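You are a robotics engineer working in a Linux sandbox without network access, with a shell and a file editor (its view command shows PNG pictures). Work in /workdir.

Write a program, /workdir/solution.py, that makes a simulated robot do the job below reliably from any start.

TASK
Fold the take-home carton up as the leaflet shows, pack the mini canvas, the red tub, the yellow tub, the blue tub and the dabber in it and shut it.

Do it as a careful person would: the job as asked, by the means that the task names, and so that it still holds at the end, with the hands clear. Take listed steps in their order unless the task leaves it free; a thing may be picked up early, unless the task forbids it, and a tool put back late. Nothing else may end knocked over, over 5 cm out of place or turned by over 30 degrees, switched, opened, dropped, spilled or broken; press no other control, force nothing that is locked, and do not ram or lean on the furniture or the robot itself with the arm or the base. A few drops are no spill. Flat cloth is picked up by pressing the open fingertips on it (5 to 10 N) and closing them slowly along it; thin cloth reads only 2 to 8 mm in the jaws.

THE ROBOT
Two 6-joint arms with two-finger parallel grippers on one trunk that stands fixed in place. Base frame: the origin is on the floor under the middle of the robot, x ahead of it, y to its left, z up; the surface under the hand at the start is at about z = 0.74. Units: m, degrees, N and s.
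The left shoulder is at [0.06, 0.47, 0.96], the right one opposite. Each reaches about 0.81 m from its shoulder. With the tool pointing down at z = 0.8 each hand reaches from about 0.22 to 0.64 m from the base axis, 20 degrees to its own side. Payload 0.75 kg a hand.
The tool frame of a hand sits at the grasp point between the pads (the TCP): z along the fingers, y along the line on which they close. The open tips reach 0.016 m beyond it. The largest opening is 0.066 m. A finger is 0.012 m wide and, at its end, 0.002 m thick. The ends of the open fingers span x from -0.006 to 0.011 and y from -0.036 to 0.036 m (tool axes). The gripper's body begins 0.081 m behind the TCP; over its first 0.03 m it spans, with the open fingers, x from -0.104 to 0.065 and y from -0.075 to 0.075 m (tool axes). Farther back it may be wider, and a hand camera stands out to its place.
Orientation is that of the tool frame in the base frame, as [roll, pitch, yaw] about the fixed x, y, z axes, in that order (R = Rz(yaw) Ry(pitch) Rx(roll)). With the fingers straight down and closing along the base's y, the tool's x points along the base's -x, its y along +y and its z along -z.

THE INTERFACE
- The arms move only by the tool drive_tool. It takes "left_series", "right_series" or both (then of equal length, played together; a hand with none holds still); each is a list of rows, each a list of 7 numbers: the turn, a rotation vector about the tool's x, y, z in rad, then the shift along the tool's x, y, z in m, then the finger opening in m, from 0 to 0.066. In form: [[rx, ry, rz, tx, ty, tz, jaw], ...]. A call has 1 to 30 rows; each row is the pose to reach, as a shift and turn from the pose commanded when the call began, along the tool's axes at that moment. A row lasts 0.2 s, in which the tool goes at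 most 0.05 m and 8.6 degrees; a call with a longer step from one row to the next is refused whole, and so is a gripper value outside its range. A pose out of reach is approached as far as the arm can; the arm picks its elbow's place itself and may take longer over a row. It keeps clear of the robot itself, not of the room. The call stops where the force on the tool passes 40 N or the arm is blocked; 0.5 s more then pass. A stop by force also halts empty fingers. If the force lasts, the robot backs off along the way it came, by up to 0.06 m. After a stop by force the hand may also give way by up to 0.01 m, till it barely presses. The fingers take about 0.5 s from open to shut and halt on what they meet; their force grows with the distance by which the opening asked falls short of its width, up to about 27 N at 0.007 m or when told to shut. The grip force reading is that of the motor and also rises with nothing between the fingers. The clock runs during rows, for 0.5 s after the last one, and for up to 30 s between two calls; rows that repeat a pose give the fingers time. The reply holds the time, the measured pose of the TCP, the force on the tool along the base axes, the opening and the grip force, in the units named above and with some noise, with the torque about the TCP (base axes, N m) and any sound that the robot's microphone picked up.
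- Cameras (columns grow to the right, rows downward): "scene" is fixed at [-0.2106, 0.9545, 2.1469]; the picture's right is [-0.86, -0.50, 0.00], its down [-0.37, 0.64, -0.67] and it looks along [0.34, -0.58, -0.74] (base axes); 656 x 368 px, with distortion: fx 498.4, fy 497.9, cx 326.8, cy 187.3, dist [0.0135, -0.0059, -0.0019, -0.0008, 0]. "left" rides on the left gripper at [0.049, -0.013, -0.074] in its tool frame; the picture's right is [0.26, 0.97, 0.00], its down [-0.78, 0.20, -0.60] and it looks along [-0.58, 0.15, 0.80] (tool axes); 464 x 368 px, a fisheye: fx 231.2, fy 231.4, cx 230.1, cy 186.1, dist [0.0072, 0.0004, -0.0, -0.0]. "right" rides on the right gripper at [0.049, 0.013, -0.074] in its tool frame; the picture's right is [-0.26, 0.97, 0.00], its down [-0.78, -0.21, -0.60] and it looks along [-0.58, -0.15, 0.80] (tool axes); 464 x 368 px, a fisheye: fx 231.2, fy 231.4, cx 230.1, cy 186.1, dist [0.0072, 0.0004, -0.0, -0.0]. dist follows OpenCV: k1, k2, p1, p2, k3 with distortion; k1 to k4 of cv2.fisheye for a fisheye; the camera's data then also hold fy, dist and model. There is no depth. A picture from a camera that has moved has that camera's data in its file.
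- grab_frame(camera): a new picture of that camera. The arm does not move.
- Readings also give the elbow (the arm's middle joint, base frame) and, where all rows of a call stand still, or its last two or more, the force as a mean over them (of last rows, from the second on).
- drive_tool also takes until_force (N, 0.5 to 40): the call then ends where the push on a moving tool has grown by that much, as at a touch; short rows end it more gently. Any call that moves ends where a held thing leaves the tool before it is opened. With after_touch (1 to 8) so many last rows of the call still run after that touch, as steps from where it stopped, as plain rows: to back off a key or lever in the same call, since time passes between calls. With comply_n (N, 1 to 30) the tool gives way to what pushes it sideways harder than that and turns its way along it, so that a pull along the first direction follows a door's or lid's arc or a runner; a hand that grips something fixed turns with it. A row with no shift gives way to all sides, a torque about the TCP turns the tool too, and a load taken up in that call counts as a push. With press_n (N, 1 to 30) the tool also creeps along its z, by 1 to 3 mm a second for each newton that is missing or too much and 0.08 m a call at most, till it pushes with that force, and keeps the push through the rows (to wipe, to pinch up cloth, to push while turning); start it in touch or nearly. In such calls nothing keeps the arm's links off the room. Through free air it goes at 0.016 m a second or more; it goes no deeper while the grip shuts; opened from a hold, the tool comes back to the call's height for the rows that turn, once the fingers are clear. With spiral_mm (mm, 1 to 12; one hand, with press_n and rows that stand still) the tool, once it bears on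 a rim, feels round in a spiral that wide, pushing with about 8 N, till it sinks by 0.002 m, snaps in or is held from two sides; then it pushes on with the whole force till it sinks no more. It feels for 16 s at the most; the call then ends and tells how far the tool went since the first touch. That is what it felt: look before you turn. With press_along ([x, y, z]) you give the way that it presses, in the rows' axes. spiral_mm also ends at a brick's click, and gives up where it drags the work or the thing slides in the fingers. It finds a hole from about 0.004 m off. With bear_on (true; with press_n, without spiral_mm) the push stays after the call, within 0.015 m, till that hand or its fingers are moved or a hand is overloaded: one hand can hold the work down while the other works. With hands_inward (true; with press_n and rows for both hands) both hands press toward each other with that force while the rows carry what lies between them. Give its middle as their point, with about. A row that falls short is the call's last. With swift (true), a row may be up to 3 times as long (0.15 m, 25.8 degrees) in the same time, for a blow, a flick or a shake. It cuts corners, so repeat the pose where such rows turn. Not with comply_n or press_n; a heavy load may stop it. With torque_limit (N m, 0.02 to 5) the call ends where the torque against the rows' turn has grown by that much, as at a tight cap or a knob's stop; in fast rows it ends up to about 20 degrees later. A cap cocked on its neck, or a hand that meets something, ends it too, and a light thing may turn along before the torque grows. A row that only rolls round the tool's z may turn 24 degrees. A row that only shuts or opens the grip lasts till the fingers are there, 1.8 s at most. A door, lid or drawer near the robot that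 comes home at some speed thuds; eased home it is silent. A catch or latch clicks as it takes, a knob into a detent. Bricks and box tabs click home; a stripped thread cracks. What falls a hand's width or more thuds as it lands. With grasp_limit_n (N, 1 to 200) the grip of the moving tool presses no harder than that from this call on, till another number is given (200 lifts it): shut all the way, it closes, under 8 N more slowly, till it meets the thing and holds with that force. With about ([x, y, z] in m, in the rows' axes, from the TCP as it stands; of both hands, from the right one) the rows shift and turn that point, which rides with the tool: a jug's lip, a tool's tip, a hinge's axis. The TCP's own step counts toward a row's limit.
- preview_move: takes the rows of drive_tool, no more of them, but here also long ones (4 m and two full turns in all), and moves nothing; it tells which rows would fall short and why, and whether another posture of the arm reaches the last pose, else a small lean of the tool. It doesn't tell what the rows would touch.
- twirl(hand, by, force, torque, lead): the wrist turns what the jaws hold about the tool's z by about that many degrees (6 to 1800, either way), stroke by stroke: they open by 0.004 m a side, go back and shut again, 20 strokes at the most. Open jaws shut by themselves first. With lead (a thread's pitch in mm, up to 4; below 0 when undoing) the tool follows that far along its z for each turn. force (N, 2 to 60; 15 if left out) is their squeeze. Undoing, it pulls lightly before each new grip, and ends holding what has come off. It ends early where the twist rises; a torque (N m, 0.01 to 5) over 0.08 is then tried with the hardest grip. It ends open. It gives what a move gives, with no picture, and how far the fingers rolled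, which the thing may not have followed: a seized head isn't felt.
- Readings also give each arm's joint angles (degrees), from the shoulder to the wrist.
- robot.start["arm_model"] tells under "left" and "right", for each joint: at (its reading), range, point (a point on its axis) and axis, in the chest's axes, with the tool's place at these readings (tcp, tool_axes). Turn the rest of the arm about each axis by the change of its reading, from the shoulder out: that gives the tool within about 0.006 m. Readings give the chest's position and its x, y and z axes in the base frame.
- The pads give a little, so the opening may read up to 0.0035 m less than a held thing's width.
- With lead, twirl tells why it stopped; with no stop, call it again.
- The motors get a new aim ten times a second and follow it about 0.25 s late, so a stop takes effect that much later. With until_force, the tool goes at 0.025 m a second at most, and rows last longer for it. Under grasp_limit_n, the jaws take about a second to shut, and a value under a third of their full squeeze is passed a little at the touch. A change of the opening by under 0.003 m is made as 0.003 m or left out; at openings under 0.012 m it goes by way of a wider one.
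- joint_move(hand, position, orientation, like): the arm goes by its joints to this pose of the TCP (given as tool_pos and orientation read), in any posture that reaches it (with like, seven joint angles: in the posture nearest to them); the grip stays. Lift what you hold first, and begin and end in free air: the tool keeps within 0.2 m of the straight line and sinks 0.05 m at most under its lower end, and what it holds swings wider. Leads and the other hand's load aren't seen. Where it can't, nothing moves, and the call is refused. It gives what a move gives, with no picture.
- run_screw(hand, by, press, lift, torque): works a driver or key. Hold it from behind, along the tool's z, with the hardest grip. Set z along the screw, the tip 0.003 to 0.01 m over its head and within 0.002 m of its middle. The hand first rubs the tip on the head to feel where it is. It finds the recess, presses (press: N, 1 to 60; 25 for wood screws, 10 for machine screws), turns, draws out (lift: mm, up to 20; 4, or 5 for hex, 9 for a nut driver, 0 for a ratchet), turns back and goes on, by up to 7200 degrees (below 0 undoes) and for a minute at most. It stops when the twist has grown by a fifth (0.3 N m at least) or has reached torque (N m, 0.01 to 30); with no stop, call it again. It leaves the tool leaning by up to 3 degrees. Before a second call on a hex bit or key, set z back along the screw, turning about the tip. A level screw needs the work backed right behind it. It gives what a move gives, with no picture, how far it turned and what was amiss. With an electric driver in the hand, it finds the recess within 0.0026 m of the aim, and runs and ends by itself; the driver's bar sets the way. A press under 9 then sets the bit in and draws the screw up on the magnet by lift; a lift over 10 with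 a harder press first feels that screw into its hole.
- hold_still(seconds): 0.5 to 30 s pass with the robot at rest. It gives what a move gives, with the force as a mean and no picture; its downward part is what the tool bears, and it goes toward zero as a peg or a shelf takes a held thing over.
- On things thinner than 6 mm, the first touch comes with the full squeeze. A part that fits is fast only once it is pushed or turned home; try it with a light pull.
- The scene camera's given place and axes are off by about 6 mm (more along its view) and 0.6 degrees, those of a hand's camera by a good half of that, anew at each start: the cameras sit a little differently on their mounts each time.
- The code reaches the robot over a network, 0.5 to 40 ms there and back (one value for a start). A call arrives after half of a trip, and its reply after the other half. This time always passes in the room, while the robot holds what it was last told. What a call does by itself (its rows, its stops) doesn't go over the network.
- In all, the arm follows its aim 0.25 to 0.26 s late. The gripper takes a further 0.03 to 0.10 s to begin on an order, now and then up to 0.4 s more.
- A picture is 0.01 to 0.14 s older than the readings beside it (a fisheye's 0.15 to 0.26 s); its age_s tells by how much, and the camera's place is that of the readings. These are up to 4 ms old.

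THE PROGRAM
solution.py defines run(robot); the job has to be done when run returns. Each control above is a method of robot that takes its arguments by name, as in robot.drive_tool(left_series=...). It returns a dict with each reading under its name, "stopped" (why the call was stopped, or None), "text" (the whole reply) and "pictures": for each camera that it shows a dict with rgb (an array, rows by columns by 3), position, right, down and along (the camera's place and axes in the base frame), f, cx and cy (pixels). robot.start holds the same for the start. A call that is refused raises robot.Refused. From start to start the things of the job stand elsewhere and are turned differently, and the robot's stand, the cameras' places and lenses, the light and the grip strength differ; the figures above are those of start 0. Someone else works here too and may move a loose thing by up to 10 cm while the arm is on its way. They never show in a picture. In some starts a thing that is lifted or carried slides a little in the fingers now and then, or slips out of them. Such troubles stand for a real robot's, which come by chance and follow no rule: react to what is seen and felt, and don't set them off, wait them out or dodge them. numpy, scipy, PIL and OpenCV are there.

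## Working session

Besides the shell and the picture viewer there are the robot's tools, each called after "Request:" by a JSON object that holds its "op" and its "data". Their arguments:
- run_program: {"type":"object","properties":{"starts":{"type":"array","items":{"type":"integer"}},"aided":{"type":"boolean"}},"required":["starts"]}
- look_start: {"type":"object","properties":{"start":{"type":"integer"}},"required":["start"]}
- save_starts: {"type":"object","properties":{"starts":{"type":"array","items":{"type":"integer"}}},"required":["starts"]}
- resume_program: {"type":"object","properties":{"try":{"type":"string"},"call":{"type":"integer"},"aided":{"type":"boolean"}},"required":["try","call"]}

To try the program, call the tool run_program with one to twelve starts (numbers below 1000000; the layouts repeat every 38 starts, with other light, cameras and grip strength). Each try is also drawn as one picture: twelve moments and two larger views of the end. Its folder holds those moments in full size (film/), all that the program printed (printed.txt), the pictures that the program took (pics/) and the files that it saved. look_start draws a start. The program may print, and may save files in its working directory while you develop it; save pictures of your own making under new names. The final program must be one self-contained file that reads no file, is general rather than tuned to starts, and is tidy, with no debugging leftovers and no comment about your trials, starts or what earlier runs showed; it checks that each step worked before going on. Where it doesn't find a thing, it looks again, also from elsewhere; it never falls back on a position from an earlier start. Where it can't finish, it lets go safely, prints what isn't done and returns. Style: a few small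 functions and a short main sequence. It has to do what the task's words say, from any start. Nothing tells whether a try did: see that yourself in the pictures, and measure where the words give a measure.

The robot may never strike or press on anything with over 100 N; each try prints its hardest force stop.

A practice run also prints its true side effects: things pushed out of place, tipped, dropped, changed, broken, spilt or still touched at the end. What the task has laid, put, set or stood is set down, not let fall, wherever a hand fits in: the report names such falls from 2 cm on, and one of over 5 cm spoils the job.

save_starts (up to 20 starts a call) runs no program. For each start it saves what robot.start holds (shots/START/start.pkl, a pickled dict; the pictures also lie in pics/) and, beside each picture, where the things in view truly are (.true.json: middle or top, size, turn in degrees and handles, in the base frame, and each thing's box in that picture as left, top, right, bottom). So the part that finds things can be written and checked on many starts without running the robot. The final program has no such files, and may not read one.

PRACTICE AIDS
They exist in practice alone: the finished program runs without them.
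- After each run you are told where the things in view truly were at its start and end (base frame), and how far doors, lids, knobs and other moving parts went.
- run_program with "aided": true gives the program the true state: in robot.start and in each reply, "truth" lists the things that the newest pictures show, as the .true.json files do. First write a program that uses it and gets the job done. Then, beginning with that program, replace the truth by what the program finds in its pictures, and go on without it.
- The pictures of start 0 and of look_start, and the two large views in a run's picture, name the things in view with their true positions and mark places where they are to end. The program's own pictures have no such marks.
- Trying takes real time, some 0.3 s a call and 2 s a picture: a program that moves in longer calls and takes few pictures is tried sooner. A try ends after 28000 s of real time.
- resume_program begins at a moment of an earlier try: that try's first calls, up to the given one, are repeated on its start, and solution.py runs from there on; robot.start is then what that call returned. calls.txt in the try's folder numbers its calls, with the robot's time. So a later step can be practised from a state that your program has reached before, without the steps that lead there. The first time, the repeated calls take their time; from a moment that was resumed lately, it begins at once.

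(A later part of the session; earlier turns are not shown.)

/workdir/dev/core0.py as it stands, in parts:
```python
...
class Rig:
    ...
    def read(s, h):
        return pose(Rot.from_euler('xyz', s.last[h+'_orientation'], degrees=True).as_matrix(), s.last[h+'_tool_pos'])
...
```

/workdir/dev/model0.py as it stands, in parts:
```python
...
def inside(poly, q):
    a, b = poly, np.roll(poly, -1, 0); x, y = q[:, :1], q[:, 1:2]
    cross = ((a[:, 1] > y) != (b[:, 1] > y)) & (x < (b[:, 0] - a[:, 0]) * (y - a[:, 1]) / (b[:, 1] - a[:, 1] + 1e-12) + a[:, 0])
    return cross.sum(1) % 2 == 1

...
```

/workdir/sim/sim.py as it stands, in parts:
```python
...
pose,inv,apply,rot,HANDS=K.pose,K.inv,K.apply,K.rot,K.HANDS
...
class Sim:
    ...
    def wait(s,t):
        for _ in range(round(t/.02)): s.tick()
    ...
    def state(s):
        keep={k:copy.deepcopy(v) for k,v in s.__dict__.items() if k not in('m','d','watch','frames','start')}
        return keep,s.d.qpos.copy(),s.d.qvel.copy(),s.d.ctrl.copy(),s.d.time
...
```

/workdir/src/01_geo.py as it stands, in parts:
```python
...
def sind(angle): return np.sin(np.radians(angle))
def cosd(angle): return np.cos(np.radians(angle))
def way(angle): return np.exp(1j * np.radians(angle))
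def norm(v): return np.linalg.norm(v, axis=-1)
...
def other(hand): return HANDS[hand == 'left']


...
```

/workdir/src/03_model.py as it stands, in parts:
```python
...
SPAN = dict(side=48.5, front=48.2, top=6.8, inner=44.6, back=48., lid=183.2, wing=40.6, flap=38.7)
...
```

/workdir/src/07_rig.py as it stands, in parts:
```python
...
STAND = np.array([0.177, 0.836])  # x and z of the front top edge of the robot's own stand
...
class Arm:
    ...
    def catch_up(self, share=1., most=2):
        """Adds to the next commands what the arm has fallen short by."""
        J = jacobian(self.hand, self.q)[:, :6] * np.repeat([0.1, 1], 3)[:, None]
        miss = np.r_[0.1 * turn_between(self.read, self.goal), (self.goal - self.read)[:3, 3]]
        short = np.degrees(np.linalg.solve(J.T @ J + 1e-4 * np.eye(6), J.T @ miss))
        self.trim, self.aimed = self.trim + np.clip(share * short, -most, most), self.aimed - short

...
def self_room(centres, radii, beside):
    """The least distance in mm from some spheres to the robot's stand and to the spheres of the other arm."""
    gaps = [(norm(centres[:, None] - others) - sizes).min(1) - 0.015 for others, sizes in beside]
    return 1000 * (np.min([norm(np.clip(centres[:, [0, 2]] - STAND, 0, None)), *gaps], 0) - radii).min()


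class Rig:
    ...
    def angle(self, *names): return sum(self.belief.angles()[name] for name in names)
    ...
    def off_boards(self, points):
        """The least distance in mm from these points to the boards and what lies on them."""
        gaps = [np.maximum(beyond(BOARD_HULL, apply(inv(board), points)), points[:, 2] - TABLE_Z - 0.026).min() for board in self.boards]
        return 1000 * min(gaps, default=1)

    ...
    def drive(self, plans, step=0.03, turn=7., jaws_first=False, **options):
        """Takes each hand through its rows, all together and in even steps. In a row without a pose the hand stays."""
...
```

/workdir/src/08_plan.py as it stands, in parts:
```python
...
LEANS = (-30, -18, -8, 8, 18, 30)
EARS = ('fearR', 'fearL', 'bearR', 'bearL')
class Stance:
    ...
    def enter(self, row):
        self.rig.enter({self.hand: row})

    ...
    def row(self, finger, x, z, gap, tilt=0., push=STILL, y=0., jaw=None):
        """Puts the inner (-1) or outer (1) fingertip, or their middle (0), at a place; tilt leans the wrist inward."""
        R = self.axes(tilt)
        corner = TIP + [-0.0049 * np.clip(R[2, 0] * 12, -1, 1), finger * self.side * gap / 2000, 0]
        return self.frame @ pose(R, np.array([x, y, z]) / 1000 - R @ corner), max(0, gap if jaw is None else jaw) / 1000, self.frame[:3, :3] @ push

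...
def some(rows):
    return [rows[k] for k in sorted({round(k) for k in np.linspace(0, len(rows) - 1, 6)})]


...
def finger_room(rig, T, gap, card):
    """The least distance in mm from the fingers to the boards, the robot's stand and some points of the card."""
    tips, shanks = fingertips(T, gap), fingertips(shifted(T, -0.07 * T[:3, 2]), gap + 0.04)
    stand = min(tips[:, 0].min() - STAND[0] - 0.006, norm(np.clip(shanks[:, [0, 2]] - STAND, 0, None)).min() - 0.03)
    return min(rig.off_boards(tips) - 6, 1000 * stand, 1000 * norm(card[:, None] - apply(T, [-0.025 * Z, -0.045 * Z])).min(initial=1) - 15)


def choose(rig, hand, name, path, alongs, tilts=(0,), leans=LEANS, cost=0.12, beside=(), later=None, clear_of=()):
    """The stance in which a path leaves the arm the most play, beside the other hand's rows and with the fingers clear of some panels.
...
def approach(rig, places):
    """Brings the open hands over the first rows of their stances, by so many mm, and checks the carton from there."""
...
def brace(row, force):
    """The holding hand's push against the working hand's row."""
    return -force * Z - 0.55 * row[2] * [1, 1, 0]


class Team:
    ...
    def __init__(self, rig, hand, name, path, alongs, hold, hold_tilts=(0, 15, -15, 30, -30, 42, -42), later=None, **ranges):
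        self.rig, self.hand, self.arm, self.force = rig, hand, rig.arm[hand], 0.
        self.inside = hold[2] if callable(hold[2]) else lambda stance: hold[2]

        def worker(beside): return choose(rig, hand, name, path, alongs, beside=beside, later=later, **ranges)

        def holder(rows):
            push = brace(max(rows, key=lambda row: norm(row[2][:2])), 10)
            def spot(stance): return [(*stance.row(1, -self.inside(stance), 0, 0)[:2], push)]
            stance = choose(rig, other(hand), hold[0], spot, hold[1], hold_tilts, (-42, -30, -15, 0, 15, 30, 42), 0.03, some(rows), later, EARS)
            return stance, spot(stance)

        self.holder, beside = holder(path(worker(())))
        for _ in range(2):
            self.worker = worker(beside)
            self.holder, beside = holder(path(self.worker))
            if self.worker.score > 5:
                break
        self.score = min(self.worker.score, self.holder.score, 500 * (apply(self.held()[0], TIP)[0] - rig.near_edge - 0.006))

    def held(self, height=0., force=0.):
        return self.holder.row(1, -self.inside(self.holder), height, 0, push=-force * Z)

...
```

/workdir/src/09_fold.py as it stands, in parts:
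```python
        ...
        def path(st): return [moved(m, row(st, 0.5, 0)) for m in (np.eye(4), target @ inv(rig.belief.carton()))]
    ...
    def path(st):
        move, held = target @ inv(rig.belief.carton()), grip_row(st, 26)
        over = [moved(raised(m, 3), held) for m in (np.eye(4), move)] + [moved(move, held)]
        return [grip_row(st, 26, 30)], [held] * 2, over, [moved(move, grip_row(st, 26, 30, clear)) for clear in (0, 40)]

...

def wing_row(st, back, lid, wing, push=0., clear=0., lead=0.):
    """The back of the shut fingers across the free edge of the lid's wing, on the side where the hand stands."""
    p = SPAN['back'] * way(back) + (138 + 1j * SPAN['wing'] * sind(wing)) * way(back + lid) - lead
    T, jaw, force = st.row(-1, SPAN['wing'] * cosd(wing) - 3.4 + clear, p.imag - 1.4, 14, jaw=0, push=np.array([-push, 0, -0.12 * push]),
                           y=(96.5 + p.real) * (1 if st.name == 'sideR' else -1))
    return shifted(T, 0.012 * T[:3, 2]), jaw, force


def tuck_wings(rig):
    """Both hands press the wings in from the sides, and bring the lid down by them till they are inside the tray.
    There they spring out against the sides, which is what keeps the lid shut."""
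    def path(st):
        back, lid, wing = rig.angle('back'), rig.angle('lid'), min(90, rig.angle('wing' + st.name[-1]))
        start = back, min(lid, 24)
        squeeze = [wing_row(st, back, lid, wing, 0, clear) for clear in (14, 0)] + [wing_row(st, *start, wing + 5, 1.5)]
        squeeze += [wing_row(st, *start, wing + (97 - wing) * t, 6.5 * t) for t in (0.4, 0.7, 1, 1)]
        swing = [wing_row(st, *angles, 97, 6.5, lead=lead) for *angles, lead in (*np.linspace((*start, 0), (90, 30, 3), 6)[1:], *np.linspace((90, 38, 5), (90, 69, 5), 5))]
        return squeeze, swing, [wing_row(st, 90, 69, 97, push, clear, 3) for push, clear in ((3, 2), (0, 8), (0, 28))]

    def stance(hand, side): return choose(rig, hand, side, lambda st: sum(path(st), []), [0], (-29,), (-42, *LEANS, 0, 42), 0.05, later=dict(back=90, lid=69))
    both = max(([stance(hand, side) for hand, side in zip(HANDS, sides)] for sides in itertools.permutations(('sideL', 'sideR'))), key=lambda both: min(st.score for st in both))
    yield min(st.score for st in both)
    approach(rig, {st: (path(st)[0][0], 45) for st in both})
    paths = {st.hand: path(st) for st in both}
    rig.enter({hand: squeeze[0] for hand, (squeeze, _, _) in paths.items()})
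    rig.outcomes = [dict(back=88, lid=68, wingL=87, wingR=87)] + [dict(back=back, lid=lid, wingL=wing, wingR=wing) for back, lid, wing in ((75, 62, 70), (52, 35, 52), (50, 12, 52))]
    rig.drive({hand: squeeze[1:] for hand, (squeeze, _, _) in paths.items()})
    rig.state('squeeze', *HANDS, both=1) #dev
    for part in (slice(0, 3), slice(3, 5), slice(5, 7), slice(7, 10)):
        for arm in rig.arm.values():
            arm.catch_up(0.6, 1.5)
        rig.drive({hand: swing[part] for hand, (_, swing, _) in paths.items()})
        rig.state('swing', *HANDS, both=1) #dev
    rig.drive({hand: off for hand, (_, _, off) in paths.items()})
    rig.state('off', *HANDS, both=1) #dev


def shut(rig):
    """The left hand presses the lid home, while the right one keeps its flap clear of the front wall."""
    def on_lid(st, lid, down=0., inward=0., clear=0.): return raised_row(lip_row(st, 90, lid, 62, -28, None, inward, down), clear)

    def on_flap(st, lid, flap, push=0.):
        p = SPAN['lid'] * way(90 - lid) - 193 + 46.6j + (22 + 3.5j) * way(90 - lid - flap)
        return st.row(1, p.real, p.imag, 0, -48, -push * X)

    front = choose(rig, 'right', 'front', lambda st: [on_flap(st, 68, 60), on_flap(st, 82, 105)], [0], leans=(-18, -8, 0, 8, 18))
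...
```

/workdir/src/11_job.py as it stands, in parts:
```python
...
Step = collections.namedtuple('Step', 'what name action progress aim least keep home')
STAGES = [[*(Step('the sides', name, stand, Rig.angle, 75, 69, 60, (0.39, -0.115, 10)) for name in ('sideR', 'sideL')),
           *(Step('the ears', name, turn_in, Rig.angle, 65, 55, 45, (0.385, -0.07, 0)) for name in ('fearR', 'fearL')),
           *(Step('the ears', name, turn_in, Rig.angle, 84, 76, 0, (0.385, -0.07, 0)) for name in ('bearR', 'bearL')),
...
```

```bash
cd /workdir; python3 - <<'E'
s=open('src/08_plan.py').read()
a=s.index("        def worker(beside)"); b=s.index("        self.score = min(self.worker.score")
s=s[:a]+'''        def worker(beside): return choose(rig, hand, name, path, alongs, beside=beside, later=later, **ranges)

        def holder(rows, beside):
            push = brace(max(rows, key=lambda row: norm(row[2][:2])), 10)
            def spot(stance): return [(*stance.row(1, -self.inside(stance), 0, 0)[:2], push)]
            stance = choose(rig, other(hand), hold[0], spot, hold[1], hold_tilts, (-42, -30, -15, 0, 15, 30, 42), 0.03, beside, later, EARS)
            return stance, spot(stance)

        def worse(pair): return min(stance.score for stance in pair)

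        alone, pairs = path(worker(())), []
        for beside in (some(alone), ()):
            if not pairs or worse(pairs[0]) < 4:
                first = worker(holder(alone, beside)[1])
                second, spot = holder(path(first), some(path(first)))
                pairs.append((first if first.score > 5 else worker(spot), second))
        self.worker, self.holder = max(pairs, key=worse)
'''+s[b:]
open('src/08_plan.py','w').write(s)
s=open('src/11_job.py').read()
s=s.replace("(0.39, -0.115, 10)","(0.39, -0.11, 5)")
open('src/11_job.py','w').write(s)
E
time GREP='^SC|Error' W=220 python3 sim/batch.py t_score "C=(.385,-.085,0),edge=.26" "opts=dict(log=0,yaws=(-5,5,15),at=[(.37,-.11),(.39,-.11),(.41,-.11),(.39,-.075),(.39,-.145)],acts=[(n,'stand(g,name)') for n in ('sideR','sideL')])" "fold=E(78,0),opts=dict(log=0,yaws=(-15,0,15),at=[(.38,-.08),(.4,-.08),(.42,-.08),(.4,-.04),(.4,-.12)],acts=[('fearR','turn_in(g,name)'),('fearL','turn_in(g,name)'),('bearL','turn_in(g,name)'),('bearR','turn_in(g,name)')])"
```

```text
--0 opts=dict(log=0,yaws=(-5,5,15),at=[(.37,-.11),(.39,-.11),(.41,-.11),(.39,-.075),(.39,-.145)],acts=[(n,'stand(g,name)') for n in ('sideR','sideL')]): t=2 at [ 0.385 -0.085] 0 peak 16 
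   SC sideR stand(g,name)
   SC   -5  10.8 r-15/0/-7,l-15/-30/15        |  10.3 r-15/0/-7,l-15/-30/15        |   6.0 r-15/8/-7,l0/-30/15          |   5.4 r-15/16/-7,l0/-30/0          |   6.7 r-15/0/-7,l0/-30/15         
   SC   5  10.2 r-15/0/-7,l-15/-30/15        |   5.3 r-15/8/-7,l0/-30/15          |   0.1 r-15/16/-7,l0/-42/0          |  -0.7 r-15/16/-7,l0/-30/0          |   6.7 r-15/0/-7,l0/-42/0          
   SC   15   5.8 r-15/0/-7,l0/-30/15          |  -0.4 r-15/8/-7,l0/-30/15          | -13.2 r-15/16/-7,l0/-30/15         | -21.1 r-15/16/-7,l-15/-30/15       |   4.8 r-15/0/-7,l0/-42/0          
   SC sideL stand(g,name)
   SC   -5  -3.7 r-15/0/-7,l0/42/-15          |   3.5 r-15/0/-7,l0/42/-15          |   0.4 r-15/0/-7,l0/42/-15          |   5.6 r-15/0/-7,l0/42/-15          |  -7.8 r-15/0/-7,l-15/42/-30       
   SC   5  -3.0 r-15/0/-7,l0/42/0            |   4.4 r-15/0/-7,l-15/42/-15        |   4.3 r-15/0/-7,l0/42/-15          |   6.6 r-15/0/-7,l-15/42/0          |   0.1 r-15/0/-7,l0/42/-15         
   SC   15   1.2 r-15/0/-7,l-15/42/0          |   7.5 r-15/0/-7,l0/42/0            |   5.0 r-15/0/-7,l0/42/0            |   9.8 r-15/0/-7,l0/30/0            |   1.4 r-15/0/-7,l0/42/-15         
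--1 fold=E(78,0),opts=dict(log=0,yaws=(-15,0,15),at=[(.38,-.08),(.4,-.08),(.42,-.08),(.4,-.04),(.4,-.12)],acts=[('fearR','turn_in(g,name)'),('fearL','turn_in(g,name)'),('bearL','turn_in(g,name)'),('bearR','turn_in(g,name)')]): t=2 at [ 0.385 -0.085] 0 peak 16 sideL=78 sideR=78
   SC fearR turn_in(g,name)
   SC   -15   5.4 r-93/8/-15,l56/-42/12        |   2.8 r-93/8/-15,l75/-42/12        |  -2.7 r-93/8/-15,l75/-42/12        |   6.4 r-93/8/-15,l56/-30/12        | -16.3 r-93/8/-15,l75/-42/12       
   SC   0   8.9 r-93/8/-15,l33/-30/12        |   6.4 r-93/8/-8,l56/-30/12         |   6.4 r-93/8/0,l56/-30/12          |  10.0 r-93/18/-8,l33/-30/12        |   6.3 r-93/18/-15,l56/-42/12      
   SC   15   8.3 r-93/18/0,l56/-15/0          |   3.3 r-93/8/0,l33/-30/0           |  -5.9 r-93/8/0,l56/-30/0           |  -1.1 r-93/18/0,l33/-30/0          |   5.5 r-93/-8/0,l56/-30/0         
   SC fearL turn_in(g,name)
   SC   -15 -11.4 r-93/18/0,l75/42/12          |  -2.8 r-93/8/0,l75/42/0            |   3.0 r-93/8/0,l75/42/0            |  -2.8 r-93/8/0,l75/42/0            |  -2.8 r-93/8/0,l75/42/0           
   SC   0  -1.3 r-93/-8/0,l56/30/12          |   5.1 r-93/-8/0,l33/30/0           |   4.7 r-93/-30/0,l33/15/0          |   4.3 r-93/-8/0,l33/30/0           |   5.1 r-93/-8/0,l33/30/0          
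   SC   15   6.6 r-93/-8/0,l56/30/12          |   6.6 r-93/8/-8,l56/30/12          |   6.6 r-93/8/-8,l56/30/12          |   6.7 r-93/8/-8,l56/30/12          |   6.5 r-93/8/-8,l56/30/12         
   SC bearL turn_in(g,name)
   SC   -15   8.2 l93/8/-8,r-33/-30/12         |   7.0 l93/8/-15,r-33/-30/12        |   7.1 l93/8/-15,r-33/-30/12        |   9.5 l93/8/-8,r-33/-30/12         |   7.0 l93/8/-15,r-33/-30/12       
   SC   0  -1.1 l93/8/0,r-56/-30/12          |   4.2 l93/8/0,r-33/-30/0           |   6.9 l93/8/-8,r-56/-30/12         |   4.2 l93/8/0,r-33/-30/0           |   4.1 l93/8/0,r-33/-30/0          
   SC   15 -12.0 l93/-8/0,r-75/-42/12         |  -2.8 l93/-8/0,r-75/-42/12         |   2.1 l93/8/0,r-56/-30/12          |  -2.8 l93/-8/0,r-75/-42/12         |  -2.8 l93/8/0,r-56/-30/12         
   SC bearR turn_in(g,name)
   SC   -15 -44.3 l93/-30/0,r-56/0/0           | -54.2 l93/-42/0,r-56/0/0           | -75.0 l93/-42/0,r-56/0/0           | -40.0 l93/-30/0,r-56/0/0           | -79.5 l93/-42/0,r-56/0/0          
   SC   0   4.6 l93/-42/0,r-56/0/0           |   1.3 l93/-42/0,r-56/0/0           |  -2.6 l93/-42/0,r-56/0/0           |   6.2 l93/-30/0,r-56/0/0           |  -5.5 l93/-42/0,r-56/0/0          
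   SC   15  10.8 l93/-30/-15,r-56/0/0         |   8.8 l93/-30/-8,r-56/0/0          |   7.5 l93/-42/-15,r-56/0/12        |  10.8 l93/-30/-15,r-56/0/12        |   6.4 l93/-42/-8,r-56/0/0         
real	1m52.427s
user	2m5.243s
sys	0m0.528s
```

```bash
cd /workdir; sed -i 's/(0.385, -0.07, 0)/(0.385, -0.07, 6)/g' src/11_job.py; python3 sim/go.py - "C=(.39,-.08,0),edge=.26,off=1,mu_f=.7,mu_c=.45,fold={**PRE(),'front':14,'top':52},cols=4,opts=dict(log=1,first='front',until=10,touch=1,view=dict(az=0,el=5,width=.25,at=(0,-90,40),size=(260,180)))" | cut -c1-200 | head -60
```

```text
 see 3 lr 0.93 0.91x185 0.93x389 
== mark 3 front
ACT front roll_front 9.2
 stances front r along 0 lean 0 tilt 0 side -1 score 11.3; front l along 0 lean 0 tilt 30 side -1 score 9.2;
 see 6 rl 0.85 0.78x206 0.85x372 
 see 10 r 0.76 0.76x189 
 #13 wall | r [ 0 -130  24] e[0 -1 2] F[-1 -4 -7] gap 0.0/16 | hold 23 | front=41 top=52 sideL=88 fearL=85 bearL=85 sideR=89 fearR=86 bearR=85 | [0.391, -0.081, 0.741] 0 0
       l:m>base[1,-4,-14] r:p>front[0,3,0] r:p>top[0,1,0]
 #14 wall | r [ 1 -105  38] e[1 0 1] F[0 -4 -6] gap 0.0/17 | hold 23 | front=82 fearL=89 fearR=89 | [0.391, -0.081, 0.741] 0 0
       l:m>base[1,-4,-14] r:m>front[-1,4,0]
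 #15 wall | r [1 -99 39] e[1 -0 0] F[-1 -5 -3] gap 0.0/17 | hold 23 | front=90 | [0.391, -0.081, 0.741] 0 0
       l:m>base[1,-4,-14] r:m>front[-1,4,0]
 see 18 r 0.67 0.67x110 
 #20 over | r [-2 -125  50] e[-2 2 -0] F[-4 -6 7] gap 55.1/0 | hold 21 | front=58 top=59 inner=2 fearL=86 fearR=87 | [0.391, -0.081, 0.741] 0 0
       l:m>base[1,-2,-13] r:p>inner[0,1,0]
 #21 over | r [-2 -98 48] e[-1 0 -0] F[-2 -2 -1] gap 47.2/0 | hold 21 | front=74 top=68 inner=4 fearL=88 | [0.391, -0.081, 0.741] 0 0
       l:m>base[1,-2,-13] r:p>inner[0,1,-1]
 #22 over | r [-2 -88 47] e[-1 -2 -2] F[-1 -2 -4] gap 41.4/1 | hold 21 | front=81 top=72 fearR=89 | [0.391, -0.081, 0.741] 0 0
       l:m>base[1,-2,-13] r:p>inner[1,1,-2] r:m>front[0,2,-1]
 #23 over | r [-1 -87 44] e[-1 -2 -2] F[-0 0 -3] gap 32.8/0 | hold 21 | front=84 top=86 inner=8 | [0.391, -0.081, 0.741] 0 0
       l:m>base[1,-1,-14] r:p>inner[1,1,-4]
 #24 over | r [1 -83 40] e[1 1 3] F[-5 -5 13] gap 30.7/0 | hold 20 | front=88 top=95 inner=19 sideL=90 fearL=90 | [0.391, -0.08, 0.741] 0 0
       l:m>base[2,-3,-16] r:p>inner[1,1,-7] r:m>front[0,1,-1] top>fearL[0,1,-3] top>fearR[0,1,-3] inner>fearL[0,0,-2] inner>fearR[0,0,-2]
 #25 over | r [2 -81 12] e[2 1 -0] F[-3 -4 11] gap 30.5/2 | hold 20 | inner=57 | [0.391, -0.08, 0.741] 0 0
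       l:m>base[2,-3,-17] r:p>inner[0,-2,-3] r:m>front[0,2,-2] top>fearL[0,0,-2] top>fearR[0,0,-2] inner>fearL[0,-1,-1] inner>fearR[0,-1,-1]
 #26 over | r [1 -81  4] e[1 1 1] F[-3 -4 9] gap 31.0/4 | hold 19 | top=91 | [0.391, -0.081, 0.741] 0 0
       l:m>base[1,-2,-13] r:p>inner[0,-4,0] r:m>front[-1,4,-3] inner>fearL[0,-2,-2] inner>fearR[0,-2,-2]
 #27 pinch | r [1 -87  3] e[1 3 1] F[5 6 -6] gap 19.1/12 | hold 19 | top=82 inner=85 | [0.391, -0.081, 0.741] 0 0
       l:m>base[1,-1,-13] r:p>base[0,-3,-4] r:p>inner[0,-10,1] r:m>front[-1,11,1] base>inner[0,3,7] inner>fearL[0,-4,0] inner>fearR[0,-4,0]
 #28 jaw 12.9 | r [1 -89  3] e[1 1 1] F[4 5 -6] gap 16.6/14 | hold 19 | top=77 inner=93 | [0.391, -0.081, 0.741] 0 0
       l:m>base[1,-1,-14] r:p>base[0,-3,-4] r:p>inner[0,-11,1] r:m>front[0,14,0] base>inner[0,5,10] inner>fearL[0,-4,0] inner>fearR[0,-4,0]
 #29 jaw 9.8 | r [1 -90  3] e[1 1 1] F[4 5 -6] gap 13.5/14 | hold 19 | top=72 inner=102 | [0.391, -0.081, 0.741] 0 0
       l:m>base[1,-1,-14] r:p>base[0,-3,-4] r:p>inner[0,-12,1] r:m>front[0,14,0] base>inner[0,6,13] inner>fearL[0,-4,0] inner>fearR[0,-4,0]
 #30 jaw 6.7 | r [1 -92  3] e[1 1 1] F[4 5 -6] gap 9.9/12 | hold 19 | top=70 inner=108 | [0.391, -0.081, 0.741] 0 0
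       l:m>base[1,-1,-14] r:p>base[0,-2,-3] r:p>inner[0,-11,1] r:m>front[0,12,0] base>inner[0,5,14] inner>fearL[0,-4,0] inner>fearR[0,-4,0]
 #31 jaw 3.6 | r [1 -93  3] e[1 0 1] F[4 5 -6] gap 7.9/16 | hold 19 | top=75 inner=106 | [0.391, -0.081, 0.741] 0 0
       l:m>base[1,-1,-13] r:p>base[0,3,-5] r:p>inner[0,-20,6] r:m>front[0,15,-2] base>inner[0,5,2] front>fearL[0,1,0] front>fearR[0,1,0] inner>fearL[-1,-8,-1] inner>fearR[1,-8,-1]
   !! 32 heard: click, click
 #32 jaw 8.3 | r [1 -93  3] e[1 0 1] F[4 4 -6] gap 8.6/1 | hold 19 | front=90 top=90 inner=90 | [0.391, -0.081, 0.741] 0 0
       l:m>base[1,-1,-12] r:p>base[0,0,-1] r:p>inner[0,-1,0] r:m>front[0,1,0]
 #33 jaw 5.1 | r [1 -93  3] e[1 0 1] F[4 4 -5] gap 8.2/12 | hold 18 | | [0.391, -0.081, 0.741] 0 0
       l:m>base[1,-1,-15] r:p>base[0,0,-2] r:p>inner[0,-12,1] r:m>front[0,11,0] base>inner[0,5,0] inner>fearL[0,-3,0] inner>fearR[0,-3,0]
 #34 jaw 8.3 | r [1 -93  3] e[1 0 1] F[4 4 -5] gap 8.5/1 | hold 18 | | [0.391, -0.081, 0.741] 0 0
       l:m>base[1,-1,-14] r:p>inner[0,-2,0]
 #35 up | r [2 -95 88] e[2 -2 0] F[1 1 -7] gap 66.0/0 | hold 18 | | [0.391, -0.081, 0.741] 0 0
       l:m>base[1,-1,-14]
 see 36 r 0.86 0.86x71 front+4
 see 47 lr 0.92 0.95x142 0.92x222 
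  -> 47 t=44 [ 0.391 -0.083] 0 front=90(90) top=88(90) inner=92(90) sideL=90(90) fearL=90(90) bearL=85(85) sideR=90(90) fearR=90(90) bearR=86(85)
DONE 0 44
== mark 47 end
wall 30.7 peak 26
```

```bash
cd /workdir; python3 - <<'E'
s=open('src/09_fold.py').read()
a=s.index('def wing_row'); b=s.index('def shut(rig)')
s=s[:a]+'''def wing_row(st, back, lid, wing, push=0., clear=0., lead=0.):
    """The shut fingertips on the outside of the lid's wing, on the side where the hand stands."""
    p = SPAN['back'] * way(back) + (140 + 24j * sind(wing)) * way(back + lid) - lead
    x = np.interp(wing, [70, 90], [SPAN['wing'], 24]) * cosd(wing) + np.interp(wing, [70, 90], [3, 0]) - 1.4 + clear
    return st.row(0, x, p.imag - 1.4, 0, push=np.array([-push, 0, 0]), y=(96.5 + p.real) * (1 if st.name == 'sideR' else -1))


def tuck_wings(rig):
    """Both hands press the wings in from the sides, and bring the lid down by them till they are inside the tray.
    There they spring out against the sides, which is what keeps the lid shut."""
    def path(st):
        back, lid, wing = rig.angle('back'), rig.angle('lid'), min(84, rig.angle('wing' + st.name[-1]))
        start = back, min(lid, 24)
        squeeze = [wing_row(st, back, lid, wing, 0, clear) for clear in (16, 2)]
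        squeeze += [wing_row(st, *start, wing + (86 - wing) * t, 4.5 * t) for t in (0.2, 0.5, 0.8, 1, 1)]
        swing = [wing_row(st, *angles, 86, 4.5, lead=lead) for *angles, lead in np.linspace((*start, 0), (90, 24, 2), 6)[1:]]
        swing += [wing_row(st, 90, lid, 93, 6.8, lead=lead) for lid, lead in ((26, 3), (28, 3), (36, 4), (46, 4), (56, 4), (64, 3), (71, 3), (76, 2), (77, 2))]
        return squeeze, swing, [wing_row(st, 90, 77, 90, push, clear) for push, clear in ((3, 1), (0, 6), (0, 26))]

    def stance(hand, side): return choose(rig, hand, side, lambda st: sum(path(st), []), [0], (-28,), (-42, *LEANS, 0, 42), 0.05, later=dict(back=90, lid=76))
    both = max(([stance(hand, side) for hand, side in zip(HANDS, sides)] for sides in itertools.permutations(('sideL', 'sideR'))), key=lambda both: min(st.score for st in both))
    yield min(st.score for st in both)
    approach(rig, {st: (path(st)[0][0], 45) for st in both})
    paths = {st.hand: path(st) for st in both}
    rig.enter({hand: squeeze[0] for hand, (squeeze, _, _) in paths.items()})
    rig.outcomes = [dict(back=88, lid=74, wingL=87, wingR=87)] + [dict(back=back, lid=lid, wingL=wing, wingR=wing) for back, lid, wing in ((80, 62, 70), (52, 35, 52), (50, 12, 52))]
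    rig.drive({hand: squeeze[1:] for hand, (squeeze, _, _) in paths.items()})
    rig.state('squeeze', *HANDS, both=1) #dev
    for part in (slice(0, 3), slice(3, 7), slice(7, 9), slice(9, 12), slice(12, 14)):
        for arm in rig.arm.values():
            arm.catch_up(0.6, 1.5)
        rig.drive({hand: swing[part] for hand, (_, swing, _) in paths.items()})
        rig.state('swing', *HANDS, both=1) #dev
    rig.wait(3)
    rig.drive({hand: off for hand, (_, _, off) in paths.items()})
    rig.state('off', *HANDS, both=1) #dev


'''+s[b:]
open('src/09_fold.py','w').write(s)
E
python3 sim/go.py - "C=(.39,-.02,40),edge=.26,off=1,mu_f=.7,mu_c=.45,fold=TRAY(back=42,lid=10,flap=95,wingL=48,wingR=48),cols=4,opts=dict(log=1,first='lid',until=10,touch=1,view=dict(az=0,el=15,width=.5,at=(0,60,90),size=(300,220)))" | cut -c1-260 | head -60; grep -n "mass\|dens" sim/sim.py | cut -c1-200 | head
```

```text
 see 3 lr 0.86 0.82x193 0.86x327 
== mark 3 lid
 here -20.3; (0,0,0) -20.1 (-1,0,0) -30.0 (0,-1,0) -20.0 (-1,-1,0) -30.0 (0,-1,-1) -11.3 (0,0,-1) -11.3 (-1,-1,-1) -21.2 (1,-1,-1) -1.3 (1,-1,0) -10.1 (1,0,-1) -1.3
MOVE carry [ 0.41 -0.04] 30
 stances sideL r along 20 lean -8 tilt 0 side -1 score 14.1;
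 see 5 r 0.92 0.92x116 
 see 13 lr 0.95 0.00x0 0.95x158 
  -> 13 t=11 [ 0.41  -0.042] 30 front=90(90) top=90(90) inner=90(90) back=37(37) lid=7(7) flap=95(95) sideL=90(90) fearL=90(90) bearL=89(89) wingL=48(48) sideR=90(90) fearR=90(90) bearR=89(89) wingR=48(48)
== mark 13 end
wall 16.7 peak 17
21:        def g(name,body,rgb='.25 .25 .28',mu=.5): return f'<geom name="{h}:{name}" {body} contype="{ct}" conaffinity="{ca}" rgba="{rgb} 1" priority="2" friction="{mu} .002 .0001" mass="0"/>'
24:        I=lambda m,p='0 0 0',i=1e-3:f'<inertial pos="{p}" mass="{m}" diaginertia="{i} {i} {i}"/>'
50:            t+=f'<geom name="{n}{"."*k}" {shape} density="170" contype="1" conaffinity="15" rgba=".95 .93 .88 1" friction="{P["mu_c"]} .002 .0001"/>'
59:        B.append(f'<body name="{name}" pos="{x} {y} .7565" quat="{S(quat(rot([0,0,1],yaw)))}"><joint type="free" armature="1e-5" damping="1e-4"/>'+''.join(f'<geom name="{name}{"."*k}" {g} mass=".01
257:    import time; t=time.time(); s=Sim(); print(time.time()-t, s.m.body_subtreemass[s.m.body('base').id]); t=time.time(); s.wait(2); print(time.time()-t)
```

```bash
cd /workdir; python3 - <<'E'
s=open('src/08_plan.py').read()
s=s.replace("stand = min(tips[:, 0].min() - STAND[0] - 0.006, norm(np.clip(shanks[:, [0, 2]] - STAND, 0, None)).min() - 0.03)","stand = self_room(np.vstack([tips, shanks]), np.array([0.006, 0.006, 0.03, 0.03]), ())")
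s=s.replace("rig.off_boards(tips) - 6, 1000 * stand, 1000","rig.off_boards(tips) - 6, stand, 1000")
open('src/08_plan.py','w').write(s)
E
GREP='^SC|Error' W=220 python3 sim/batch.py t_score "C=(.385,-.085,0),edge=.26" "fold=TRAY(back=42,lid=10,flap=95,wingL=48,wingR=48),opts=dict(log=0,yaws=(20,30,40,50,60),at=[(.39,-.06),(.39,-.02),(.42,-.06),(.42,-.02),(.45,-.03)],acts=[('lid','tuck_wings(g)')])" "fold=TRAY(back=88,lid=74,flap=95,wingL=87,wingR=87),opts=dict(log=0,yaws=(20,30,40,50,60),at=[(.39,-.06),(.39,-.02),(.42,-.06),(.42,-.02),(.45,-.03)],acts=[('lid','shut(g)')])"
```

```text
--0 fold=TRAY(back=42,lid=10,flap=95,wingL=48,wingR=48),opts=dict(log=0,yaws=(20,30,40,50,60),at=[(.39,-.06),(.39,-.02),(.42,-.06),(.42,-.02),(.45,-.03)],acts=[('lid','tuck_wings(g)')]): t=3 at [ 0.385 -0.085] 0 peak 17 front=90 top=90 inner=90 back=37 lid=7 flap=95 sideL=90 fearL=90 bearL=89 wingL=48 sideR=90 fearR=90 bearR=89 wingR=48
   SC lid tuck_wings(g)
   SC   20 -34.8 l0/-42/-28,r0/0/-28          |   2.9 l0/-42/-28,r0/-8/-28         | -50.5 l0/-42/-28,r0/0/-28          | -34.8 l0/-42/-28,r0/-8/-28         | -59.8 l0/-42/-28,r0/-30/-28       
   SC   30   6.8 l0/-42/-28,r0/8/-28          |   8.7 l0/-42/-28,r0/8/-28          |  -4.7 l0/-42/-28,r0/8/-28          |   6.5 l0/-42/-28,r0/8/-28          | -20.9 l0/-42/-28,r0/8/-28         
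   SC   40  11.6 l0/-42/-28,r0/18/-28         |  12.4 l0/-30/-28,r0/18/-28         |   8.5 l0/-42/-28,r0/18/-28         |  11.6 l0/-42/-28,r0/18/-28         |   7.3 l0/-42/-28,r0/18/-28        
   SC   50  11.1 l0/-30/-28,r0/-42/-28        |  12.1 l0/-18/-28,r0/-42/-28        |  10.8 l0/-30/-28,r0/30/-28         |  12.4 l0/-30/-28,r0/30/-28         |  10.5 l0/-42/-28,r0/-30/-28       
   SC   60  12.9 l0/-18/-28,r0/-30/-28        |  12.9 l0/-8/-28,r0/-30/-28         |  10.3 l0/-18/-28,r0/-30/-28        |  12.9 l0/-18/-28,r0/-30/-28        |   8.5 l0/-18/-28,r0/-18/-28       
--1 fold=TRAY(back=88,lid=74,flap=95,wingL=87,wingR=87),opts=dict(log=0,yaws=(20,30,40,50,60),at=[(.39,-.06),(.39,-.02),(.42,-.06),(.42,-.02),(.45,-.03)],acts=[('lid','shut(g)')]): t=2 at [ 0.385 -0.085] 0 peak 16 front=90 top=90 inner=90 back=90 lid=77 flap=95 sideL=90 fearL=90 bearL=90 wingL=87 sideR=90 fearR=90 bearR=90 wingR=87
   SC lid shut(g)
   SC   20  14.2 r0/0/0,l0/0/0                |  14.2 r0/0/0,l0/0/0                |  13.5 r0/0/0,l0/-8/0               |  14.3 r0/0/0,l0/0/0                |  14.2 r0/0/0,l0/0/0               
   SC   30  14.2 r0/0/0,l0/0/0                |  14.3 r0/0/0,l0/0/0                |  13.7 r0/0/0,l0/0/0                |  14.3 r0/0/0,l0/0/0                |  13.3 r0/8/0,l0/0/0               
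   SC   40  14.2 r0/0/0,l0/0/0                |  13.3 r0/8/0,l0/0/0                |  13.1 r0/8/0,l0/0/0                |  12.0 r0/18/0,l0/0/0               |  10.8 r0/18/0,l0/0/0              
   SC   50  12.0 r0/18/0,l0/0/0               |  12.0 r0/18/0,l0/0/0               |  11.3 r0/18/0,l0/8/0               |   7.6 r0/18/0,l0/0/0               |   1.3 r0/18/0,l0/0/0              
   SC   60   8.3 r0/18/0,l0/0/0               |   3.6 r0/18/0,l0/0/0               |   0.7 r0/18/0,l0/8/0               | -28.6 r0/18/0,l0/0/0               | -48.8 r0/18/0,l0/0/0              
```

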